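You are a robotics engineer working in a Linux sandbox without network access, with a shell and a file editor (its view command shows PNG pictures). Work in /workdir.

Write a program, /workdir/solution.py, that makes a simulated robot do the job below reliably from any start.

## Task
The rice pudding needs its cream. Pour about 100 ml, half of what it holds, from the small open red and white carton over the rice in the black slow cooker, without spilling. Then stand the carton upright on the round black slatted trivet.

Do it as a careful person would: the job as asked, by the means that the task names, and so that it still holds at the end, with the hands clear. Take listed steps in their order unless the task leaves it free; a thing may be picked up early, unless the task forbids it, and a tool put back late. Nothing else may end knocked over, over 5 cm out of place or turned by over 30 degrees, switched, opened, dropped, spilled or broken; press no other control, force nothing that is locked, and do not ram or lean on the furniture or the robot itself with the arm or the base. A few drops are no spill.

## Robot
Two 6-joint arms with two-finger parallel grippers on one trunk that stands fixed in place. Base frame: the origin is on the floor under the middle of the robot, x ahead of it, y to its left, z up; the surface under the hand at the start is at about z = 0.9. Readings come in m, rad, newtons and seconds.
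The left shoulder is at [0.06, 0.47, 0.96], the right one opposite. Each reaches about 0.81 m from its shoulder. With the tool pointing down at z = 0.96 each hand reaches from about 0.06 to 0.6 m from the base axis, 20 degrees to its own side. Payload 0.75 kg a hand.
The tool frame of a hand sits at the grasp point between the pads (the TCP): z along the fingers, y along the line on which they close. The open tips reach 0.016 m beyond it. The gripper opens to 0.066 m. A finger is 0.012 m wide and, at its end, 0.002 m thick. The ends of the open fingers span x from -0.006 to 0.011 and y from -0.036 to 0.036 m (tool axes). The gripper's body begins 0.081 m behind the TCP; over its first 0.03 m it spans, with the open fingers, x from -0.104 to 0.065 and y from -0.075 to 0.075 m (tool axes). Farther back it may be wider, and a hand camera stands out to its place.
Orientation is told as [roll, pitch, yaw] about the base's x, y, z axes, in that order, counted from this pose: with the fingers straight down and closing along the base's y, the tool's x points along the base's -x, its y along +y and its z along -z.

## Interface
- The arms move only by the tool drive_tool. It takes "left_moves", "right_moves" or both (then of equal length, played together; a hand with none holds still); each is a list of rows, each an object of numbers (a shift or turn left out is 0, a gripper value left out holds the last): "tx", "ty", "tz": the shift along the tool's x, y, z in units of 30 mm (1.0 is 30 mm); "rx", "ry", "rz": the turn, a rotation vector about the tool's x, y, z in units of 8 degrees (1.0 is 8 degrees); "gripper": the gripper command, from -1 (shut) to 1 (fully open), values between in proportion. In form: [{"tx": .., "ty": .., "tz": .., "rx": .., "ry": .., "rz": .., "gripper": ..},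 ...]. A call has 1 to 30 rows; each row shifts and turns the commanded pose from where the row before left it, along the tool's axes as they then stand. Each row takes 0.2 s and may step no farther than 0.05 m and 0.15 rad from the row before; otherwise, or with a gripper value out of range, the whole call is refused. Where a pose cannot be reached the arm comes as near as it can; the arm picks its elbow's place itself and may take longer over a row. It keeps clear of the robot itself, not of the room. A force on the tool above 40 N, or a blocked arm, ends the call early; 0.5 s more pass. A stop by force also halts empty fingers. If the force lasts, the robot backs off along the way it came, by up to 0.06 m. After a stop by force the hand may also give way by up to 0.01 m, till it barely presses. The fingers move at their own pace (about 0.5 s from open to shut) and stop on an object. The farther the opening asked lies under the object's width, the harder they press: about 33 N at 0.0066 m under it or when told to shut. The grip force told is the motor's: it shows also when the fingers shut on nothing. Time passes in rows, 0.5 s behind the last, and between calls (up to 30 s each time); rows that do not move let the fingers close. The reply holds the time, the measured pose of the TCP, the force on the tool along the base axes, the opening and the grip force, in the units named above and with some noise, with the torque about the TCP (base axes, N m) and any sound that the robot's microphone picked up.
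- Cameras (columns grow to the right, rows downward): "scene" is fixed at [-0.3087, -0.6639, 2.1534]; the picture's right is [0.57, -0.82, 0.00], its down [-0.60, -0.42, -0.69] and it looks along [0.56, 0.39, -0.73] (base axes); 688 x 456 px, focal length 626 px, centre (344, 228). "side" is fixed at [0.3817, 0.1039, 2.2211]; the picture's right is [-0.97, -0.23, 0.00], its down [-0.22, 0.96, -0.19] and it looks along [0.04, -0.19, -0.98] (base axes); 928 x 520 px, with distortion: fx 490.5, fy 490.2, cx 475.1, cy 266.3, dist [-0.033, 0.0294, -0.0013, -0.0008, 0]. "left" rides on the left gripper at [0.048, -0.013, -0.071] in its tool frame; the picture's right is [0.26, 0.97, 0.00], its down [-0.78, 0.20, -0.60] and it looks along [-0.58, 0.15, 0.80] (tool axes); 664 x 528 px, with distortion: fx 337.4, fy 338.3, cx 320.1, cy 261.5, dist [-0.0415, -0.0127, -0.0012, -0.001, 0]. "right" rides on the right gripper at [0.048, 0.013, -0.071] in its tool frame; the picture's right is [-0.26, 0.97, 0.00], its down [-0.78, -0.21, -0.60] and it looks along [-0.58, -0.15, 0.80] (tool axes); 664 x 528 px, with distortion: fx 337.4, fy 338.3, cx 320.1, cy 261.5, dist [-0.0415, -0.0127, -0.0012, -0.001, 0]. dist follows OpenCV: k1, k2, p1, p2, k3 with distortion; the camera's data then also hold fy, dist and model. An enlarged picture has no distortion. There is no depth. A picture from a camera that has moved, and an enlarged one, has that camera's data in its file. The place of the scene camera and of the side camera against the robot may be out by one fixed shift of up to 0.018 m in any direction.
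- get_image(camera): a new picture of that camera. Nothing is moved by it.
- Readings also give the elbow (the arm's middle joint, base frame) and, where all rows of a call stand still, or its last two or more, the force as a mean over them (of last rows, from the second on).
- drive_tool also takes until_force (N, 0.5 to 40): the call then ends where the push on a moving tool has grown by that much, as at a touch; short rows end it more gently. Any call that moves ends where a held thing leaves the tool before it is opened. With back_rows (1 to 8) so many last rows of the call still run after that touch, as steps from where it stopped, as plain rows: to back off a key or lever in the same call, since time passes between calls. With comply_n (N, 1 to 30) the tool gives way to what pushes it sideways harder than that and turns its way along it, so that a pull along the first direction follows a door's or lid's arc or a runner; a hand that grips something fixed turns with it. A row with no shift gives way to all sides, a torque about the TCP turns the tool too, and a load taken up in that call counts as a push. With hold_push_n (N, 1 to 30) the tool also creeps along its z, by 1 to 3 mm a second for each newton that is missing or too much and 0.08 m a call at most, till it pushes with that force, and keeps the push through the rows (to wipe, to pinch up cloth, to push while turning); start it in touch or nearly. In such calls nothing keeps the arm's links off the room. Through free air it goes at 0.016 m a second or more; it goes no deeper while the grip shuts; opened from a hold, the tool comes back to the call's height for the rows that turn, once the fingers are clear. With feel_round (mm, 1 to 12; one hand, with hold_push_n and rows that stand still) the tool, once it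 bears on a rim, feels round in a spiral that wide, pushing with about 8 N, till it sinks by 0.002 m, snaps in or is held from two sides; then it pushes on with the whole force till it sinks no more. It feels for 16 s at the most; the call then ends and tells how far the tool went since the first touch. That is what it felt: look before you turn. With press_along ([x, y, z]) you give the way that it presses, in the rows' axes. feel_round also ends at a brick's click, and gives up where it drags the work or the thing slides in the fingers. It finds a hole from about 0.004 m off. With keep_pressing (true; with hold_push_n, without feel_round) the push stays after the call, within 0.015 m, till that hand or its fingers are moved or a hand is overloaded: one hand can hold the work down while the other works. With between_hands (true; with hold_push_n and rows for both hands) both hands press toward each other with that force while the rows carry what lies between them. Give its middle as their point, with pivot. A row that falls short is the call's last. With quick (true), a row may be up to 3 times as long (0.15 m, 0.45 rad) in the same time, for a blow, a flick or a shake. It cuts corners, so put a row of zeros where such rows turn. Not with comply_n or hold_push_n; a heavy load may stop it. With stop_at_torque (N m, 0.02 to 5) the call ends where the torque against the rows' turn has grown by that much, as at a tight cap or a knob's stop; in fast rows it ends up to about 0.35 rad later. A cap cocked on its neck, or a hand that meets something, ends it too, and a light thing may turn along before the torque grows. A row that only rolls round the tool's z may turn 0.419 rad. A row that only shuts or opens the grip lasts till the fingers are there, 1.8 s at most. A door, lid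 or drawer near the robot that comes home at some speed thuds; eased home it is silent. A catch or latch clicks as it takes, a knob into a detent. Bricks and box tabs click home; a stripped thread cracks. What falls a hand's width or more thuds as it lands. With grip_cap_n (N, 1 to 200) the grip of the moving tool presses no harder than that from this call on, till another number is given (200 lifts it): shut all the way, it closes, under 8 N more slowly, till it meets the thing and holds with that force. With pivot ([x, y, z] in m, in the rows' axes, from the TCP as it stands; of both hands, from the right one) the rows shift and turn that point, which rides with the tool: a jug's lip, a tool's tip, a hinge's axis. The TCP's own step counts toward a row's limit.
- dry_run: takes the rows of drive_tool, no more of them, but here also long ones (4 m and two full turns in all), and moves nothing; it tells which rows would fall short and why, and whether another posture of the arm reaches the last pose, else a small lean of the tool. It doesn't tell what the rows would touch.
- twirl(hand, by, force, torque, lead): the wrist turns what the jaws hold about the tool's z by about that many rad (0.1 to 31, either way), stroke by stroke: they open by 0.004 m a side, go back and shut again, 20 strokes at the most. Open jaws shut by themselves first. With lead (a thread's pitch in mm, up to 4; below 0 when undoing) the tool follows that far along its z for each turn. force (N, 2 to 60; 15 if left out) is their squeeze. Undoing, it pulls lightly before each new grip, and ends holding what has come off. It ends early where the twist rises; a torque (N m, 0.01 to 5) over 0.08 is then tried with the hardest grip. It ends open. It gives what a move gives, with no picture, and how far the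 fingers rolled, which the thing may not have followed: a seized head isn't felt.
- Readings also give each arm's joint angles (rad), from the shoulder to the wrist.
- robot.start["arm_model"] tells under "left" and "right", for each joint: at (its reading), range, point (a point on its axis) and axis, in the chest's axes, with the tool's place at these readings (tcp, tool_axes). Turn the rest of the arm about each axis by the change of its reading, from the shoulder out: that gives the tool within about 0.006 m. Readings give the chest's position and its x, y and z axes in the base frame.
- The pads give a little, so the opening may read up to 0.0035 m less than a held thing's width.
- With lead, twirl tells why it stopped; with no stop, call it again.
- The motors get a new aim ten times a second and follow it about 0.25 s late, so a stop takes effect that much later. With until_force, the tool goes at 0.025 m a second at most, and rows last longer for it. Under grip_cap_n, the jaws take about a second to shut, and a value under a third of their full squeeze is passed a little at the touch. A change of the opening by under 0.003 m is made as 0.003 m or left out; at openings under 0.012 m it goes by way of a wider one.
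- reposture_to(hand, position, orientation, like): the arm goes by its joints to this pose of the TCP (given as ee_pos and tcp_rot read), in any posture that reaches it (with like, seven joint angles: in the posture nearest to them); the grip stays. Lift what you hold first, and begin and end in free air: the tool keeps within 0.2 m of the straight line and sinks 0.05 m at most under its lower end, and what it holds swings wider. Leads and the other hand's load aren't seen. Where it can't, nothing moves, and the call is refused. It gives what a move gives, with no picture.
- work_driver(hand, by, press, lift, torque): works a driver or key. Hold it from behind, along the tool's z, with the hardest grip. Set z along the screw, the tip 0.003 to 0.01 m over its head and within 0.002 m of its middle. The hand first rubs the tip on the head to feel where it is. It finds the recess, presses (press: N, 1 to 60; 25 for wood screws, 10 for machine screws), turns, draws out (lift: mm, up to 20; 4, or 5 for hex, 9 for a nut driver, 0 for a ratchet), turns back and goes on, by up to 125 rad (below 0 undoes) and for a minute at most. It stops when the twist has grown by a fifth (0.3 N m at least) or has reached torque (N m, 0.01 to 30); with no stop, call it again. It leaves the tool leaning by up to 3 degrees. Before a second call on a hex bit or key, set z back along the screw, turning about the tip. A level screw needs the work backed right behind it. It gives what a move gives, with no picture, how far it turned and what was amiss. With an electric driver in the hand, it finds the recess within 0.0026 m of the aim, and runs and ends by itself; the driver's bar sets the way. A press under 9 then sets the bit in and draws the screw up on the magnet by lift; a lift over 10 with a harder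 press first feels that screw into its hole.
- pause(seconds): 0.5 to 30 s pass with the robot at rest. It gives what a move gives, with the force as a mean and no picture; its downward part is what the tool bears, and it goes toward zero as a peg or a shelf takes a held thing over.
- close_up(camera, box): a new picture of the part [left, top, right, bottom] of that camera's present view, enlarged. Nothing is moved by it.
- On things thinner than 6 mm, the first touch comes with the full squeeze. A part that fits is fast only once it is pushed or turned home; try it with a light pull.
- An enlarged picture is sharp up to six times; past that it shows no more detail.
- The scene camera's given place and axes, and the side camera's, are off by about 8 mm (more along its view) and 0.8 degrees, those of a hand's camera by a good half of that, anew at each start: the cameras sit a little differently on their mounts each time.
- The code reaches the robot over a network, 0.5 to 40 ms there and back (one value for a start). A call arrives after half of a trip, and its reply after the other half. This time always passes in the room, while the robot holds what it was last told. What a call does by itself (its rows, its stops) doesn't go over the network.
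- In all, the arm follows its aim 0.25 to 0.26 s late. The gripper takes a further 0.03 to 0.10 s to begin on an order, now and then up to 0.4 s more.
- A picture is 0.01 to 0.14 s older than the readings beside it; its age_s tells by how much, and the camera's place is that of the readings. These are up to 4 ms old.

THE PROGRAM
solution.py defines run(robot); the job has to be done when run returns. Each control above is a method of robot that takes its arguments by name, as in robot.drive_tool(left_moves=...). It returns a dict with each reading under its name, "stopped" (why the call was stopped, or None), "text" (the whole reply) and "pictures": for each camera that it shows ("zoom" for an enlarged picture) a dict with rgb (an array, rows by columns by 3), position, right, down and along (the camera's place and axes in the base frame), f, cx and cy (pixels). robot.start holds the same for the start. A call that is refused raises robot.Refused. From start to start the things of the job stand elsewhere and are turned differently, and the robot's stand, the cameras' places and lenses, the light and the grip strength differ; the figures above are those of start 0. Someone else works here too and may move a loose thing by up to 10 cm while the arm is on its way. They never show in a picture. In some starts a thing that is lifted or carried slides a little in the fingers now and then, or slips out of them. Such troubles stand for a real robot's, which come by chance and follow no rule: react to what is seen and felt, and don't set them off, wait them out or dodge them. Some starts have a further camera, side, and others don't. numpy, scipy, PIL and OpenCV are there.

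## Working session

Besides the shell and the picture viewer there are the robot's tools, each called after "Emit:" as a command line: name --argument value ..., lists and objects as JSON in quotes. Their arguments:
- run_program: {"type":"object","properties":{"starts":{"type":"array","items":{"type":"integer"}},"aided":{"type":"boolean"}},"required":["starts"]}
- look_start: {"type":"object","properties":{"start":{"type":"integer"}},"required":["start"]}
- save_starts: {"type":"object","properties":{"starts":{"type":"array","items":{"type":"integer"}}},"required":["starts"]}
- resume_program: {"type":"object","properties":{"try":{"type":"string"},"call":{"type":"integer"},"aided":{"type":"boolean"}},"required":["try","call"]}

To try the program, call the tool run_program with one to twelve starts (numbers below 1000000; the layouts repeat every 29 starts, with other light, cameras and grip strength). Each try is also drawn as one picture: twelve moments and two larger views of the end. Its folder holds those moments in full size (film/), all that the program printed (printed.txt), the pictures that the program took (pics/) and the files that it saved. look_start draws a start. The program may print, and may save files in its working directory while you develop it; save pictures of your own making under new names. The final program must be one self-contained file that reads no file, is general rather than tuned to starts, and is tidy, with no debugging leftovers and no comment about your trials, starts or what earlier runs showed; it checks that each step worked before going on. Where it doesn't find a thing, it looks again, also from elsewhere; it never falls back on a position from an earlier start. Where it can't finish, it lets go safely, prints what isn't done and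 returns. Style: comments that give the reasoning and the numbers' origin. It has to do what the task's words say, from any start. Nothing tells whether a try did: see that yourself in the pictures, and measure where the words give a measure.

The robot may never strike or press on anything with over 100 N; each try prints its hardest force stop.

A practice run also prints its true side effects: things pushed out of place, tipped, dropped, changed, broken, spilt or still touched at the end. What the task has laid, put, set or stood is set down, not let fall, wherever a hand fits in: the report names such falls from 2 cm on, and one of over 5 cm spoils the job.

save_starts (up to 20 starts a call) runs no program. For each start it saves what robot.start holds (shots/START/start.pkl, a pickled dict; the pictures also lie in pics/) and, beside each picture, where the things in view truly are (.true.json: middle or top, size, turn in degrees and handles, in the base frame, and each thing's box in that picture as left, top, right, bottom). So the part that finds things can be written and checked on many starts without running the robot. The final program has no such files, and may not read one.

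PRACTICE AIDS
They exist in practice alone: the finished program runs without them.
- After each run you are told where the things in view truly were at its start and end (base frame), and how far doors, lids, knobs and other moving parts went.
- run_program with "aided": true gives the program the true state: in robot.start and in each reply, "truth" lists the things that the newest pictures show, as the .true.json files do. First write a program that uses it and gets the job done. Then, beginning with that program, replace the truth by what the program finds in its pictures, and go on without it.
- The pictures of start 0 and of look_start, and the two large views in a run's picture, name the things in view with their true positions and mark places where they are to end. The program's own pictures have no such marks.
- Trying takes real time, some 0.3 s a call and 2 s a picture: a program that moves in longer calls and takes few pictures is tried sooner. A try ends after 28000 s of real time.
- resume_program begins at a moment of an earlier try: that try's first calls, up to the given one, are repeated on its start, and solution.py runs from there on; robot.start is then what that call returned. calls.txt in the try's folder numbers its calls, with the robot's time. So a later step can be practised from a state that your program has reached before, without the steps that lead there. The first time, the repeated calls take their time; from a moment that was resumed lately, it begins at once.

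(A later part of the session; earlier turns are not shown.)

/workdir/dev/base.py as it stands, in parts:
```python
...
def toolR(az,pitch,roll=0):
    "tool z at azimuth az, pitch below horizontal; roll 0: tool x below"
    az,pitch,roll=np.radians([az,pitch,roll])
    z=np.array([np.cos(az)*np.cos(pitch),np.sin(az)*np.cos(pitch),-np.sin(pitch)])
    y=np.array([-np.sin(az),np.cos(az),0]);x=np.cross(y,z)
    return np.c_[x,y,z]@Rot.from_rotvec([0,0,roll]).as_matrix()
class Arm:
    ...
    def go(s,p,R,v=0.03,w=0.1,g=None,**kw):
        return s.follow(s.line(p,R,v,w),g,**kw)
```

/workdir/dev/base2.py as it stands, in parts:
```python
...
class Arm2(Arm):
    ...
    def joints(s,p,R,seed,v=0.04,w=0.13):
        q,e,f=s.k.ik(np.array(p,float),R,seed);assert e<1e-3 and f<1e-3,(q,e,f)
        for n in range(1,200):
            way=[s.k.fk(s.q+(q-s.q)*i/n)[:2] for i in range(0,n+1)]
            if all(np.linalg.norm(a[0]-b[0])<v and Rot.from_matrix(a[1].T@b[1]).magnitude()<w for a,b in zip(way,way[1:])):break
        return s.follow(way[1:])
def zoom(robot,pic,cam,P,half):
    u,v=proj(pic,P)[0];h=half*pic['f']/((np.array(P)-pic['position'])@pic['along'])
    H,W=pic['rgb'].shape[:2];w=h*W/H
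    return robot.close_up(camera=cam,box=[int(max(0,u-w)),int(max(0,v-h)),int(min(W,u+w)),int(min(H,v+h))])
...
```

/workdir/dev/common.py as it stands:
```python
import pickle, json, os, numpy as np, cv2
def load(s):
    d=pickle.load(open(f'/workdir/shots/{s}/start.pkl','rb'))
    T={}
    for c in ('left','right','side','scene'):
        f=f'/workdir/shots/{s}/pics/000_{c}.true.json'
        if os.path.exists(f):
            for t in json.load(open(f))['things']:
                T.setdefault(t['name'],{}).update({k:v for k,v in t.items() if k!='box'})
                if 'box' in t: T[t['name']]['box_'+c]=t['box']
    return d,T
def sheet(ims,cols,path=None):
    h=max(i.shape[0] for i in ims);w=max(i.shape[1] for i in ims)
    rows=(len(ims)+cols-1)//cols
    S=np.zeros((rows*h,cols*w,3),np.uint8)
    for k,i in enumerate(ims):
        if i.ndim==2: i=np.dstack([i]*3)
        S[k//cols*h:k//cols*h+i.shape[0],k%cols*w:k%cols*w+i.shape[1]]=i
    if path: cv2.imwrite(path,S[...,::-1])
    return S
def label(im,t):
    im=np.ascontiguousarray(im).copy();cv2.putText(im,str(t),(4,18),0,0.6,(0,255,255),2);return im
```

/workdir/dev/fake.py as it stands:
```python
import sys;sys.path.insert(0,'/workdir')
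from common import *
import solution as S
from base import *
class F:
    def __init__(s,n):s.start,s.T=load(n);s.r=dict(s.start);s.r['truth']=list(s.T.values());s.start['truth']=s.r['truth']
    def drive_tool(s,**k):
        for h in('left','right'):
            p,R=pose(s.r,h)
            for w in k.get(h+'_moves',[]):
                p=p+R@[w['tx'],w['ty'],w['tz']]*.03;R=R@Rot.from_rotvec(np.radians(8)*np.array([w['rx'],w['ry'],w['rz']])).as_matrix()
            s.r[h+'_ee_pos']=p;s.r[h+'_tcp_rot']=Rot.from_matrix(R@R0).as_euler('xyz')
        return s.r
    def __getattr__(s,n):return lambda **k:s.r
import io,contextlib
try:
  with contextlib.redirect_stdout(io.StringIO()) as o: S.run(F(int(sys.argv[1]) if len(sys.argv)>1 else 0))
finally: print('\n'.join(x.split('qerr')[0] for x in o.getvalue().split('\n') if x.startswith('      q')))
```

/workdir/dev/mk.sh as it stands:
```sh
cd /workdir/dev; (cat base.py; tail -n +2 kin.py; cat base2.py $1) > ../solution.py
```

View /workdir/dev/a.png

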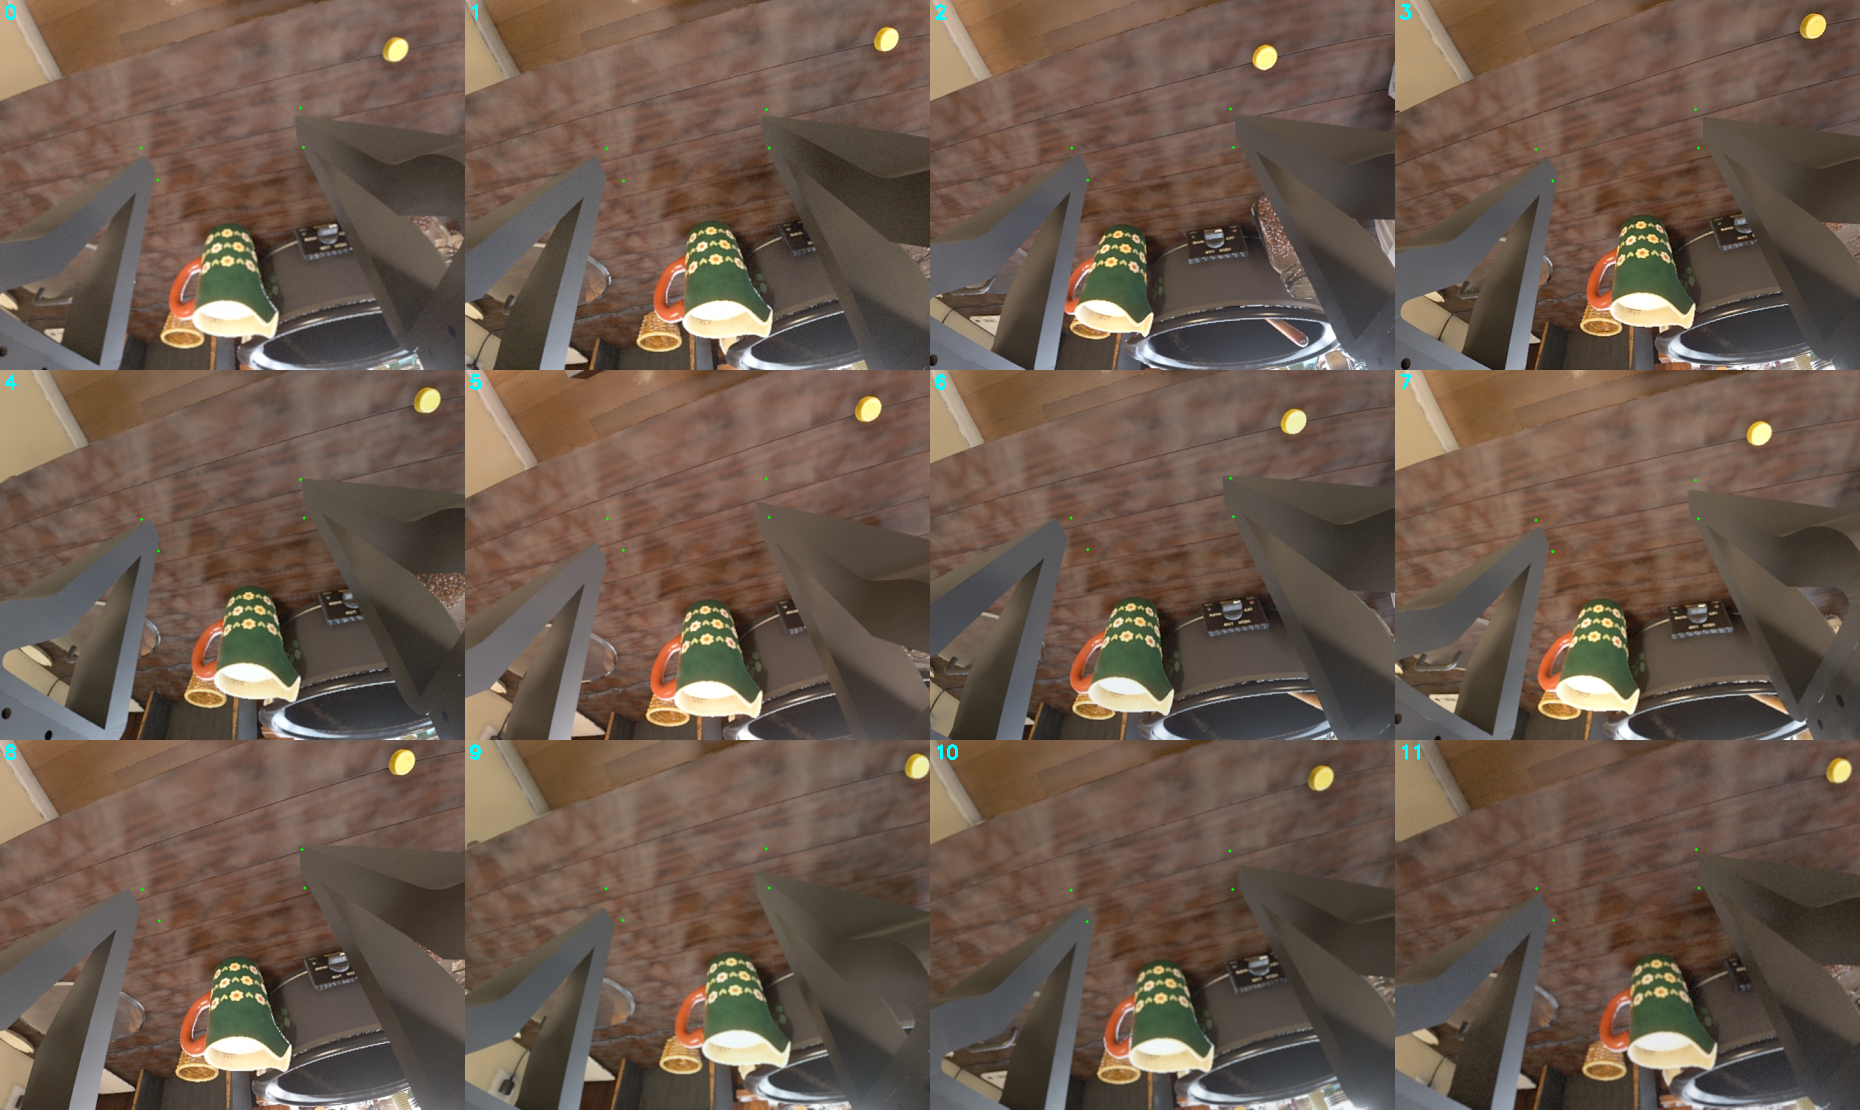

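```bash
cd /workdir/dev; cat > exp.py <<'E'
def run(robot):
    a=Arm2(robot,'right');l=Arm2(robot,'left');D=[];T={t['name']:t for t in robot.start['truth']}
    def keep(tag,r,cam,arm=None):
        T.update({t['name']:t for t in r['truth']})
        D.append(dict(tag=tag,pic=r['pictures'][cam],r={k:v for k,v in arm.r.items() if k not in('pictures','truth')} if arm else None,T=dict(T)));return r['pictures'][cam]
    def shot(tag,arm): return keep(arm.h+'_'+tag,robot.get_image(camera=arm.h),arm.h,arm)
    C=lambda:np.array(T['heavy cream carton']['centre'])*[1,1,0]
    shot('start',a);shot('start',l)
    for n,h in(('heavy cream carton',.1),('trivet',.14),('stoneware crock',.22)):
        if n in T: keep('scene_'+n,zoom(robot,robot.start['pictures']['scene'],'scene',T[n]['centre'],h),'zoom')
    for arm,sg in((a,1),(l,-1)):
        arm.joints([0.42,-sg*0.47,1.35],toolR(0,0),[0,0,1.6,0,0,0])
        shot('wall1',arm)
        for g in(0,-1):
            arm.go(arm.p,arm.R,g=g);shot('wall%d'%g,arm)
        arm.go(arm.p,arm.R,g=1)
    K=np.array(T['stoneware crock']['centre'])*[1,1,0]
    a.joints(K+[-0.22,-0.06,1.27],toolR(25,35,180),[0,0,1.6,0.6,0.8,2.4]);shot('crock0',a)
    a.go(K+[-0.14,-0.05,1.22],toolR(25,35,180));shot('crock1',a)
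    Tv=np.array(T['trivet']['centre'])*[1,1,0]
    l.joints(Tv+[0,0.12,1.17],toolR(-90,40,180),[0.5,0,1.6,1,1,2]);shot('trivet0',l)
    l.go(Tv+[0,0.08,1.06],toolR(-90,45,180));shot('trivet1',l)
    l.go(Tv+[0,0.2,1.2],toolR(-90,35,180))
    for arm,sg in((a,1),(l,-1)):
        G=toolR(90*sg,22,180)
        arm.go(C()+[0,-sg*0.17,1.17],toolR(90*sg,35,180));shot('carton0',arm)
        arm.go(C()+[0,-sg*0.10,1.06],G);shot('carton1',arm)
        arm.go(C()+[0,-sg*0.065,1.015],G,v=0.01);shot('carton2',arm)
        arm.go(C()+[0,-sg*0.2,1.17],G)
    keep('scene_end',robot.get_image(camera='scene'),'scene')
    pickle.dump((robot.start,D),open('data.pkl','wb'))
E
sh mk.sh exp.py; for s in 0 1 2 4; do python3 fake.py $s | awk '{printf "%s;", $0}' | tr -s ' '; echo; done
```

```text
;
;
;
;Traceback (most recent call last):
  File "/workdir/dev/fake.py", line 17, in <module>
    with contextlib.redirect_stdout(io.StringIO()) as o: S.run(F(int(sys.argv[1]) if len(sys.argv)>1 else 0))
                                                         ~~~~~^^^^^^^^^^^^^^^^^^^^^^^^^^^^^^^^^^^^^^^^^^^^^^^
  File "/workdir/solution.py", line 105, in run
    if n in T: keep('scene_'+n,zoom(robot,robot.start['pictures']['scene'],'scene',T[n]['centre'],h),'zoom')
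               ~~~~^^^^^^^^^^^^^^^^^^^^^^^^^^^^^^^^^^^^^^^^^^^^^^^^^^^^^^^^^^^^^^^^^^^^^^^^^^^^^^^^^^^^^^^^^
  File "/workdir/solution.py", line 100, in keep
    D.append(dict(tag=tag,pic=r['pictures'][cam],r={k:v for k,v in arm.r.items() if k not in('pictures','truth')} if arm else None,T=dict(T)));return r['pictures'][cam]
                              ~~~~~~~~~~~~~^^^^^
KeyError: 'zoom'
Traceback (most recent call last):
  File "/workdir/dev/fake.py", line 17, in <module>
    with contextlib.redirect_stdout(io.StringIO()) as o: S.run(F(int(sys.argv[1]) if len(sys.argv)>1 else 0))
                                                         ~~~~~^^^^^^^^^^^^^^^^^^^^^^^^^^^^^^^^^^^^^^^^^^^^^^^
  File "/workdir/solution.py", line 105, in run
    if n in T: keep('scene_'+n,zoom(robot,robot.start['pictures']['scene'],'scene',T[n]['centre'],h),'zoom')
               ~~~~^^^^^^^^^^^^^^^^^^^^^^^^^^^^^^^^^^^^^^^^^^^^^^^^^^^^^^^^^^^^^^^^^^^^^^^^^^^^^^^^^^^^^^^^^
  File "/workdir/solution.py", line 100, in keep
    D.append(dict(tag=tag,pic=r['pictures'][cam],r={k:v for k,v in arm.r.items() if k not in('pictures','truth')} if arm else None,T=dict(T)));return r['pictures'][cam]
                              ~~~~~~~~~~~~~^^^^^
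KeyError: 'zoom'
Traceback (most recent call last):
  File "/workdir/dev/fake.py", line 17, in <module>
    with contextlib.redirect_stdout(io.StringIO()) as o: S.run(F(int(sys.argv[1]) if len(sys.argv)>1 else 0))
                                                         ~~~~~^^^^^^^^^^^^^^^^^^^^^^^^^^^^^^^^^^^^^^^^^^^^^^^
  File "/workdir/solution.py", line 105, in run
    if n in T: keep('scene_'+n,zoom(robot,robot.start['pictures']['scene'],'scene',T[n]['centre'],h),'zoom')
               ~~~~^^^^^^^^^^^^^^^^^^^^^^^^^^^^^^^^^^^^^^^^^^^^^^^^^^^^^^^^^^^^^^^^^^^^^^^^^^^^^^^^^^^^^^^^^
  File "/workdir/solution.py", line 100, in keep
    D.append(dict(tag=tag,pic=r['pictures'][cam],r={k:v for k,v in arm.r.items() if k not in('pictures','truth')} if arm else None,T=dict(T)));return r['pictures'][cam]
                              ~~~~~~~~~~~~~^^^^^
KeyError: 'zoom'
Traceback (most recent call last):
  File "/workdir/dev/fake.py", line 17, in <module>
    with contextlib.redirect_stdout(io.StringIO()) as o: S.run(F(int(sys.argv[1]) if len(sys.argv)>1 else 0))
                                                         ~~~~~^^^^^^^^^^^^^^^^^^^^^^^^^^^^^^^^^^^^^^^^^^^^^^^
  File "/workdir/solution.py", line 105, in run
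    if n in T: keep('scene_'+n,zoom(robot,robot.start['pictures']['scene'],'scene',T[n]['centre'],h),'zoom')
               ~~~~^^^^^^^^^^^^^^^^^^^^^^^^^^^^^^^^^^^^^^^^^^^^^^^^^^^^^^^^^^^^^^^^^^^^^^^^^^^^^^^^^^^^^^^^^
  File "/workdir/solution.py", line 100, in keep
    D.append(dict(tag=tag,pic=r['pictures'][cam],r={k:v for k,v in arm.r.items() if k not in('pictures','truth')} if arm else None,T=dict(T)));return r['pictures'][cam]
                              ~~~~~~~~~~~~~^^^^^
KeyError: 'zoom'
```

```bash
cd /workdir/dev; sed -i "s/s.start\['truth'\]=s.r\['truth'\]/s.start['truth']=s.r['truth'];s.r['pictures']['zoom']=s.r['pictures']['scene']/" fake.py
python3 - <<'E'
s=open('exp.py').read()
i=s.index("    l.joints(Tv+");j=s.index("    keep('scene_end'")
s=s[:i]+'''    l.joints(Tv+[-0.1,0,1.2],toolR(0,40,180),[0.9,0,1.6,-1,1,-2]);shot('trivet0',l)
    l.go(Tv+[-0.09,0,1.06],toolR(0,35,180));shot('trivet1',l)
    l.go(Tv+[-0.1,0,1.2],toolR(0,35,180))
    G=toolR(90,22,180)
    a.go(C()+[0,-0.17,1.17],toolR(90,35,180));shot('carton0',a)
    a.go(C()+[0,-0.10,1.06],G);shot('carton1',a)
    a.go(C()+[0,-0.065,1.015],G,v=0.01);shot('carton2',a)
    a.go(C()+[0,-0.2,1.17],G)
    G=toolR(0,22,180)
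    if C()[1]>-0.07:
        l.go(C()+[-0.15,0.03,1.15],toolR(0,35,180));shot('carton0',l)
        l.go(C()+[-0.10,0,1.06],G);shot('carton1',l)
        l.go(C()+[-0.065,0,1.015],G,v=0.01);shot('carton2',l)
        l.go(C()+[-0.12,0.1,1.15],G)
'''+s[j:]
open('exp.py','w').write(s)
E
sh mk.sh exp.py; for s in 0 2 4; do python3 fake.py $s 2>&1| awk '{printf "%s;", $0}' | tr -s ' '; echo; done; rm -f data.pkl
```

```text
 q [ 0. -0.6 1.8 -0. 0.37 -0. ] ; q [ 0. -0.6 1.8 -0. 0.37 -0. ] ; q [ 0. -0.6 1.8 -0. 0.37 -0. ] ; q [ 0. -0.6 1.8 -0. 0.37 -0. ] ; q [-0. -0.6 1.8 0. 0.37 -0. ] ; q [-0. -0.6 1.8 0. 0.37 -0. ] ; q [-0. -0.6 1.8 0. 0.37 -0. ] ; q [-0. -0.6 1.8 0. 0.37 -0. ] ; q [-0.03 -0.04 1.19 0.42 1.12 2.67] ; q [0. 0.19 1.07 0.42 1.01 2.65] ; q [ 1.4 -0.33 1.68 -0.86 1.58 -1.85] ; q [ 1.4 -0.31 2.18 -1.01 1.26 -1.41] ; q [ 1.44 -0.34 1.74 -0.95 1.57 -1.79] ; q [ 0.26 -0.06 1.56 0.93 1.4 1.78] ; q [0.39 0.07 1.91 1.34 1.08 1.29] ; q [0.48 0.19 1.93 1.45 0.98 1.16] ; q [ 0.1 -0.09 1.73 1.19 1.45 1.55] ; q [ 1.54 0.51 0.81 -0.97 1.68 -1.79] ; q [ 1.48 0.63 1.06 -1.2 1.45 -1.5 ] ; q [ 1.42 0.67 1.12 -1.22 1.35 -1.41] ; q [ 1.51 0.21 1.41 -1.19 1.5 -1.54] ;
 q [-0. -0.6 1.8 0. 0.37 -0. ] ; q [-0. -0.6 1.8 0. 0.37 -0. ] ; q [-0. -0.6 1.8 0. 0.37 -0. ] ; q [-0. -0.6 1.8 0. 0.37 -0. ] ; q [ 0. -0.6 1.8 -0. 0.37 0. ] ; q [ 0. -0.6 1.8 -0. 0.37 0. ] ; q [ 0. -0.6 1.8 -0. 0.37 0. ] ; q [ 0. -0.6 1.8 -0. 0.37 0. ] ; q [-0.33 0.03 1.11 0.64 1.27 2.42] ; q [-0.24 0.24 1. 0.6 1.14 2.43] ; q [ 1.43 -0.2 1.56 -0.86 1.6 -1.82] ; q [ 1.44 -0.18 2.06 -1.01 1.29 -1.39] ; q [ 1.47 -0.21 1.62 -0.95 1.58 -1.76] ; q [-0.04 -0.09 1.6 0.96 1.64 1.6 ] ; q [ 0.1 -0. 2. 1.26 1.32 1.2 ] ; q [0.21 0.09 2.06 1.34 1.2 1.08] ; q [-0.2 -0.08 1.71 1.17 1.73 1.44] ;
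 q [ 0. -0.6 1.8 -0. 0.37 0. ] ; q [ 0. -0.6 1.8 -0. 0.37 0. ] ; q [ 0. -0.6 1.8 -0. 0.37 0. ] ; q [ 0. -0.6 1.8 -0. 0.37 0. ] ; q [-0. -0.6 1.8 0. 0.37 -0. ] ; q [-0. -0.6 1.8 0. 0.37 -0. ] ; q [-0. -0.6 1.8 0. 0.37 -0. ] ; q [-0. -0.6 1.8 0. 0.37 -0. ] ; q [-0.03 -0.04 1.19 0.42 1.12 2.67] ; q [0. 0.19 1.07 0.42 1.01 2.65] ; q [ 1.21 -0.51 1.82 -0.8 1.47 -2. ] ; q [ 1.21 -0.51 2.34 -1.01 1.13 -1.56] ; q [ 1.26 -0.53 1.88 -0.9 1.45 -1.93] ; q [ 0.26 -0.06 1.56 0.93 1.4 1.78] ; q [0.39 0.07 1.91 1.34 1.08 1.29] ; q [0.48 0.19 1.92 1.45 0.98 1.16] ; q [ 0.11 -0.09 1.72 1.19 1.45 1.55] ; q [ 1.54 0.51 0.82 -0.97 1.68 -1.79] ; q [ 1.48 0.62 1.06 -1.2 1.45 -1.5 ] ; q [ 1.42 0.67 1.12 -1.22 1.35 -1.41] ; q [ 1.51 0.21 1.41 -1.19 1.5 -1.54] ;
```

Emit:
run_program --starts '[1,2,3,4,5,6,8,9,15,17,25,26]' --aided true

```text
start 1: the program ran to its end; ended at 44 s after 43 calls; force stops 0; side effects: none; picture: runs/007_start1/film.png
truly, at the start (base frame, m): heavy cream carton middle [0.39, 0.0, 0.966], turned -90.0 degrees; stoneware crock middle [0.75, -0.3, 1.008], turned -90.0 degrees; trivet middle [0.357, 0.274, 0.909], turned -115.0 degrees; stoneware jug middle [0.62, -0.506, 0.993], turned 94.0 degrees; lid middle [0.33, -0.2, 0.905], turned -90.0 degrees; measuring cup middle [0.62, 0.59, 0.926], turned -15.0 degrees; slow cooker dial middle [0.603, -0.3, 0.943], turned to 0.0 degrees (shut 0.0, open 180.0); spoon middle [0.61, 0.47, 0.909], turned 10.0 degrees; top drawer middle [0.495, 0.525, 0.778], slid to 0.0 (shut 0.0, open 0.465)
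truly, at the end (base frame, m): heavy cream carton middle [0.39, 0.0, 0.966], turned -90.0 degrees; stoneware crock middle [0.75, -0.3, 1.008], turned -90.0 degrees; trivet middle [0.357, 0.274, 0.909], turned -115.0 degrees; lid middle [0.33, -0.2, 0.905], turned -90.0 degrees; cinnamon sugar jar middle [0.594, -0.18, 0.981], turned -90.0 degrees; slow cooker dial middle [0.603, -0.3, 0.943], turned to 0.0 degrees (shut 0.0, open 180.0); wooden spoon middle [0.702, -0.24, 1.042], turned -5.0 degrees; salt shaker middle [0.566, -0.044, 0.935], turned -90.0 degrees; mesh strainer middle [0.57, 0.109, 1.018], turned -38.0 degrees; mixing bowl middle [0.611, 0.076, 0.974], turned -90.0 degrees; stoneware jug middle [0.62, -0.506, 0.993], turned 94.0 degrees; slow cooker middle [0.749, -0.3, 0.983], turned -90.0 degrees; cork stopper middle [0.747, -0.011, 0.974], turned -60.0 degrees
truly, parts that move: slow cooker dial turns from 0 (shut) to 180 (open) degrees: 0 at the start, 0 to 0 on the way, 0 at the end; top drawer slides from 0 (shut) to 465 (open) mm: 0 at the start, 0 to 0 on the way, 0 at the end; clear jar wire bail turns from 0 (shut) to 104 (open) degrees: 104 at the start, 104 to 104 on the way, 104 at the end
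5 -3.  -4.7] deg [-0.5  0.9 -0.4] F [-18.7, -2.6, -12.7] [-0.12, 0.31, 0.03] w 0.066 0.1 None
      q [0.13 0.21 1.05 0.31 0.97 2.78] qerr [ -2. -11.  22. -11.   7.   4.]
t 25.5 cmd [0.257 0.274 1.2  ] err mm [-1.4 -0.1  1.1] deg [-0.5 -0.3  0.2] F [1.6, 2.0, 0.2] [-0.29, 0.02, -0.32] w 0.066 0.1 None
      q [ 1.35 -0.49  1.81 -0.85  1.57 -1.91] qerr [10. -4.  3. -7.  3. 14.]
t 27.0 cmd [0.267 0.274 1.06 ] err mm [ 0.4 -0.7  5. ] deg [ 0.1 -0.1  0.4] F [-0.9, 0.3, 6.0] [0.22, 0.13, 0.35] w 0.066 0.1 None
      q [ 1.35 -0.49  2.32 -1.01  1.25 -1.47] qerr [  1.   2. -18.   4.  15.  -9.]
t 28.6 cmd [0.257 0.274 1.2  ] err mm [-1.1 -1.8 -8.1] deg [ 0.9 -0.2  0. ] F [1.9, 4.1, -7.7] [-0.21, -0.2, -0.24] w 0.066 0.0 None
      q [ 1.4  -0.51  1.87 -0.94  1.56 -1.84] qerr [10.  5. 28. -8. -3. 19.]
t 31.5 cmd [ 0.39 -0.17  1.17] err mm [ 7.2 -1.3 -6.7] deg [-0.9  0.5 -0.5] F [11.4, 5.4, 5.7] [-0.06, -0.16, -0.2] w 0.066 0.1 None
      q [ 0.39 -0.    1.49  0.9   1.3   1.87] qerr [ -6.  21.  -9. -14.  -0.   6.]
t 33.1 cmd [ 0.39 -0.1   1.06] err mm [ 2.9 -2.2  3.3] deg [-0.7 -0.7  0.1] F [3.7, 0.2, 5.8] [0.01, 0.08, 0.26] w 0.066 0.0 None
      q [0.51 0.14 1.82 1.36 0.98 1.35] qerr [ -6.  -2. -15. -27.   4.  18.]
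t 34.8 cmd [ 0.39  -0.065  1.015] err mm [ 0.8 -2.9 -0.3] deg [-0.5 -0.5  0.2] F [1.2, -0.3, 4.7] [-0.02, 0.1, 0.32] w 0.066 0.1 None
      q [0.59 0.26 1.82 1.47 0.89 1.22] qerr [ -7.  -2.   1. -13.   2.  -1.]
t 36.8 cmd [ 0.39 -0.2   1.17] err mm [  3.9   3.3 -17.5] deg [-0.9  1.6  0.1] F [-1.3, 0.0, -9.9] [0.11, -0.1, -0.22] w 0.066 0.1 None
      q [ 0.25 -0.06  1.69  1.19  1.32  1.61] qerr [  6.  29.  17.  -3. -11. -13.]
t 39.1 cmd [0.24 0.03 1.15] err mm [-0.   2.2 -4.6] deg [ 0.6 -0.3  0.1] F [0.9, 17.7, -7.9] [-0.24, 0.15, -0.29] w 0.066 0.1 None
      q [ 1.53  0.29  1.17 -0.96  1.61 -1.69] qerr [ 0. -7. 27. -4. -5. 10.]
t 40.5 cmd [0.29 0.   1.06] err mm [-1.  -1.5  0.7] deg [ 0.2 -0.   0.3] F [-1.5, -2.3, 4.9] [0.16, 0.09, 0.43] w 0.066 0.1 None
      q [ 1.48  0.44  1.38 -1.22  1.4  -1.38] qerr [  2.   8. -15.   1.  10.  -6.]
t 42.2 cmd [0.325 0.    1.015] err mm [-0.9 -0.5  2.1] deg [ 0.2 -0.3  0.3] F [-0.4, -3.3, 5.1] [0.18, 0.03, 0.42] w 0.066 0.0 None
      q [ 1.4   0.5   1.43 -1.26  1.29 -1.29] qerr [ 4.  5. -8. -2. 11. -4.]
t 44.0 cmd [0.27 0.1  1.15] err mm [ 0.3 -7.6 -9. ] deg [ 1.4 -0.5  0.1] F [2.8, -15.2, 2.6] [-0.2, -0.07, -0.45] w 0.066 0.1 None
      q [ 1.5   0.04  1.63 -1.2   1.47 -1.5 ] qerr [  2.  36. -10. -11.   4.   5.]

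start 2: the program ran to its end; ended at 37 s after 36 calls; force stops 0; side effects: none; picture: runs/007_start2/film.png
truly, at the start (base frame, m): heavy cream carton middle [0.39, -0.15, 0.966], turned -90.0 degrees; stoneware crock middle [0.75, -0.45, 1.008], turned -90.0 degrees; trivet middle [0.353, 0.181, 0.909], turned 74.0 degrees; lid middle [0.33, -0.35, 0.905], turned -90.0 degrees; slow cooker dial middle [0.603, -0.45, 0.943], turned to 0.0 degrees (shut 0.0, open 180.0); measuring cup middle [0.62, 0.44, 0.926], turned -15.0 degrees; cinnamon sugar jar middle [0.594, -0.33, 0.981], turned -90.0 degrees; stoneware jug middle [0.62, -0.656, 0.993], turned 94.0 degrees; sponge middle [0.6, 0.61, 0.916]; wooden spoon middle [0.702, -0.39, 1.042], turned -5.0 degrees; top drawer middle [0.495, 0.375, 0.778], slid to 0.0 (shut 0.0, open 0.465); spoon middle [0.61, 0.32, 0.909], turned 10.0 degrees; salt shaker middle [0.566, -0.194, 0.935], turned -90.0 degrees
truly, at the end (base frame, m): heavy cream carton middle [0.39, -0.15, 0.966], turned -90.0 degrees; stoneware crock middle [0.75, -0.45, 1.008], turned -90.0 degrees; trivet middle [0.353, 0.181, 0.909], turned 74.0 degrees; lid middle [0.33, -0.35, 0.905], turned -90.0 degrees; cinnamon sugar jar middle [0.594, -0.33, 0.981], turned -90.0 degrees; slow cooker dial middle [0.603, -0.45, 0.943], turned to 0.0 degrees (shut 0.0, open 180.0); salt shaker middle [0.566, -0.194, 0.935], turned -90.0 degrees; wooden spoon middle [0.702, -0.39, 1.042], turned -5.0 degrees; mesh strainer middle [0.57, -0.041, 1.018], turned -38.0 degrees; mixing bowl middle [0.611, -0.074, 0.974], turned -90.0 degrees; stoneware jug middle [0.62, -0.656, 0.993], turned 94.0 degrees; slow cooker middle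 [0.749, -0.45, 0.983], turned -90.0 degrees; cork stopper middle [0.747, -0.161, 0.974], turned -60.0 degrees
truly, parts that move: slow cooker dial turns from 0 (shut) to 180 (open) degrees: 0 at the start, 0 to 0 on the way, 0 at the end; top drawer slides from 0 (shut) to 465 (open) mm: 0 at the start, 0 to 0 on the way, 0 at the end; clear jar wire bail turns from 0 (shut) to 104 (open) degrees: 104 at the start, 104 to 104 on the way, 104 at the end
deg [ 0.1  0.9 -0.2] F [5.4, -0.9, 0.8] [0.11, -0.35, 0.05] w 0.033 0.1 None
      q [ 0.   -0.6   1.8  -0.    0.37  0.  ] qerr [ -3.  12.  -7.  11.  11. -11.]
t 11.6 cmd [0.42 0.47 1.35] err mm [ 3.9 -0.2 -3.6] deg [ 0.1  0.9 -0.1] F [5.3, -0.6, 0.9] [0.1, -0.3, 0.02] w 0.0 16.7 None
      q [ 0.   -0.6   1.8  -0.    0.37  0.  ] qerr [ -3.  12.  -7.  11.  11. -11.]
t 13.2 cmd [0.42 0.47 1.35] err mm [ 4.  -1.1 -3.2] deg [-0.1  0.9 -0.4] F [-1.2, -1.0, -5.7] [0.07, -0.46, 0.06] w 0.066 0.0 None
      q [ 0.   -0.6   1.8  -0.    0.37  0.  ] qerr [ -1.  12.  -7.  19.  11. -17.]
t 18.8 cmd [ 0.53 -0.51  1.27] err mm [-2.5  0.9 -0.6] deg [-0.1  0.1  0. ] F [-14.5, 6.1, -15.2] [-0.13, -0.24, -0.16] w 0.0657 0.1 None
      q [-0.33  0.03  1.11  0.64  1.27  2.42] qerr [  1. -10.  13.  -1.  -2.  -3.]
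t 20.1 cmd [ 0.61 -0.5   1.22] err mm [-2.9 -1.5 -1.3] deg [ 0.1  0.5 -0. ] F [-18.7, 4.2, -12.8] [0.09, 0.26, 0.26] w 0.0657 0.1 None
      q [-0.24  0.24  1.    0.6   1.14  2.43] qerr [-6. -6.  8.  3.  9. -1.]
t 26.0 cmd [0.253 0.181 1.2  ] err mm [-1.7  1.1 -2. ] deg [-0.1 -0.   0.1] F [0.1, 10.2, -9.3] [-0.29, 0.04, -0.27] w 0.066 0.1 None
      q [ 1.43 -0.2   1.56 -0.86  1.6  -1.82] qerr [ 4. -7. 14. -1. -2. 12.]
t 27.5 cmd [0.263 0.181 1.06 ] err mm [-0.7  2.   2.7] deg [0.1 0.1 0.3] F [-0.8, -0.1, 6.0] [0.24, 0.02, 0.37] w 0.066 0.2 None
      q [ 1.44 -0.18  2.06 -1.01  1.29 -1.39] qerr [ 0. -7. -2.  4.  9. -7.]
t 29.1 cmd [0.253 0.181 1.2  ] err mm [-0.4 -3.1 -7.4] deg [ 1.4 -0.1 -0. ] F [1.3, 3.3, -6.5] [-0.22, -0.11, -0.31] w 0.066 0.1 None
      q [ 1.47 -0.21  1.62 -0.95  1.58 -1.76] qerr [ 3. 15. 14. -6. -1.  4.]
t 32.0 cmd [ 0.39 -0.32  1.17] err mm [ 7.2 -2.1 -6.7] deg [-0.4  1.  -0.5] F [14.2, -0.9, 6.2] [-0.13, -0.22, -0.32] w 0.0657 0.1 None
      q [-0.04 -0.09  1.6   0.96  1.64  1.6 ] qerr [ -3.  25. -10.  -8.  -3.   4.]
t 33.6 cmd [ 0.39 -0.25  1.06] err mm [ 1.4 -2.6  3.4] deg [-0.5 -0.7  0.4] F [3.3, -1.9, 5.6] [0.04, 0.1, 0.3] w 0.0657 0.1 None
      q [ 0.1  -0.    2.    1.26  1.32  1.2 ] qerr [ -6.  -1. -15. -14.   9.   4.]
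t 35.4 cmd [ 0.39  -0.215  1.015] err mm [ 0.5 -2.1  3.2] deg [-0.3 -0.6  0.4] F [2.3, -2.1, 5.4] [0.06, 0.11, 0.35] w 0.0657 0.0 None
      q [0.21 0.09 2.06 1.34 1.2  1.08] qerr [ -6.  -4.  -9. -13.   8.   3.]
t 37.4 cmd [ 0.39 -0.35  1.17] err mm [  5.8   0.8 -11.1] deg [0.2 1.7 0.1] F [-0.4, 1.2, -8.1] [0.03, -0.12, -0.33] w 0.0657 0.1 None
      q [-0.2  -0.08  1.71  1.17  1.73  1.44] qerr [ 8. 30.  6. -2. -5. -5.]

start 3: the program ran to its end; ended at 45 s after 43 calls; force stops 0; side effects: none; picture: runs/007_start3/film.png
truly, at the start (base frame, m): heavy cream carton middle [0.39, -0.05, 0.966], turned -90.0 degrees; stoneware crock middle [0.75, -0.35, 1.008], turned -90.0 degrees; trivet middle [0.363, 0.175, 0.909], turned 0.0 degrees; lid middle [0.33, -0.25, 0.905], turned -90.0 degrees; stoneware jug middle [0.62, -0.556, 0.993], turned 94.0 degrees; measuring cup middle [0.62, 0.54, 0.926], turned -15.0 degrees; slow cooker dial middle [0.603, -0.35, 0.943], turned to 0.0 degrees (shut 0.0, open 180.0); spoon middle [0.61, 0.42, 0.909], turned 10.0 degrees; top drawer middle [0.495, 0.475, 0.778], slid to 0.0 (shut 0.0, open 0.465); cinnamon sugar jar middle [0.594, -0.23, 0.981], turned -90.0 degrees
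truly, at the end (base frame, m): heavy cream carton middle [0.39, -0.05, 0.966], turned -90.0 degrees; stoneware crock middle [0.75, -0.35, 1.008], turned -90.0 degrees; trivet middle [0.363, 0.175, 0.909], turned 0.0 degrees; lid middle [0.33, -0.25, 0.905], turned -90.0 degrees; cinnamon sugar jar middle [0.594, -0.23, 0.981], turned -90.0 degrees; slow cooker dial middle [0.603, -0.35, 0.943], turned to 0.0 degrees (shut 0.0, open 180.0); salt shaker middle [0.566, -0.094, 0.935], turned -90.0 degrees; wooden spoon middle [0.702, -0.29, 1.042], turned -5.0 degrees; mesh strainer middle [0.57, 0.059, 1.018], turned -38.0 degrees; mixing bowl middle [0.611, 0.026, 0.974], turned -90.0 degrees; stoneware jug middle [0.62, -0.556, 0.993], turned 94.0 degrees; slow cooker middle [0.749, -0.35, 0.983], turned -90.0 degrees; cork stopper middle [0.747, -0.061, 0.974], turned -60.0 degrees
truly, parts that move: slow cooker dial turns from 0 (shut) to 180 (open) degrees: 0 at the start, 0 to 0 on the way, 0 at the end; top drawer slides from 0 (shut) to 465 (open) mm: 0 at the start, 0 to 0 on the way, 0 at the end; clear jar wire bail turns from 0 (shut) to 104 (open) degrees: 104 at the start, 104 to 104 on the way, 104 at the end
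5] deg [-0.   0.7 -0.2] F [-17.7, -0.4, -10.6] [-0.15, 0.48, 0.08] w 0.066 0.1 None
      q [0.   0.19 1.07 0.42 1.01 2.65] qerr [-4. -6. 11. -3.  8.  4.]
t 26.7 cmd [0.263 0.175 1.2  ] err mm [-0.2  0.6 -3.3] deg [ 0.5 -0.2  0.1] F [0.1, 12.8, -12.3] [-0.26, 0.04, -0.24] w 0.066 0.1 None
      q [ 1.4  -0.18  1.54 -0.86  1.58 -1.84] qerr [ 4. -1. 16. -7. -2.  6.]
t 28.2 cmd [0.273 0.175 1.06 ] err mm [-1.2 -1.1  4.2] deg [-0.3 -0.  -0. ] F [-2.0, -2.4, 6.7] [0.24, 0.05, 0.29] w 0.066 0.1 None
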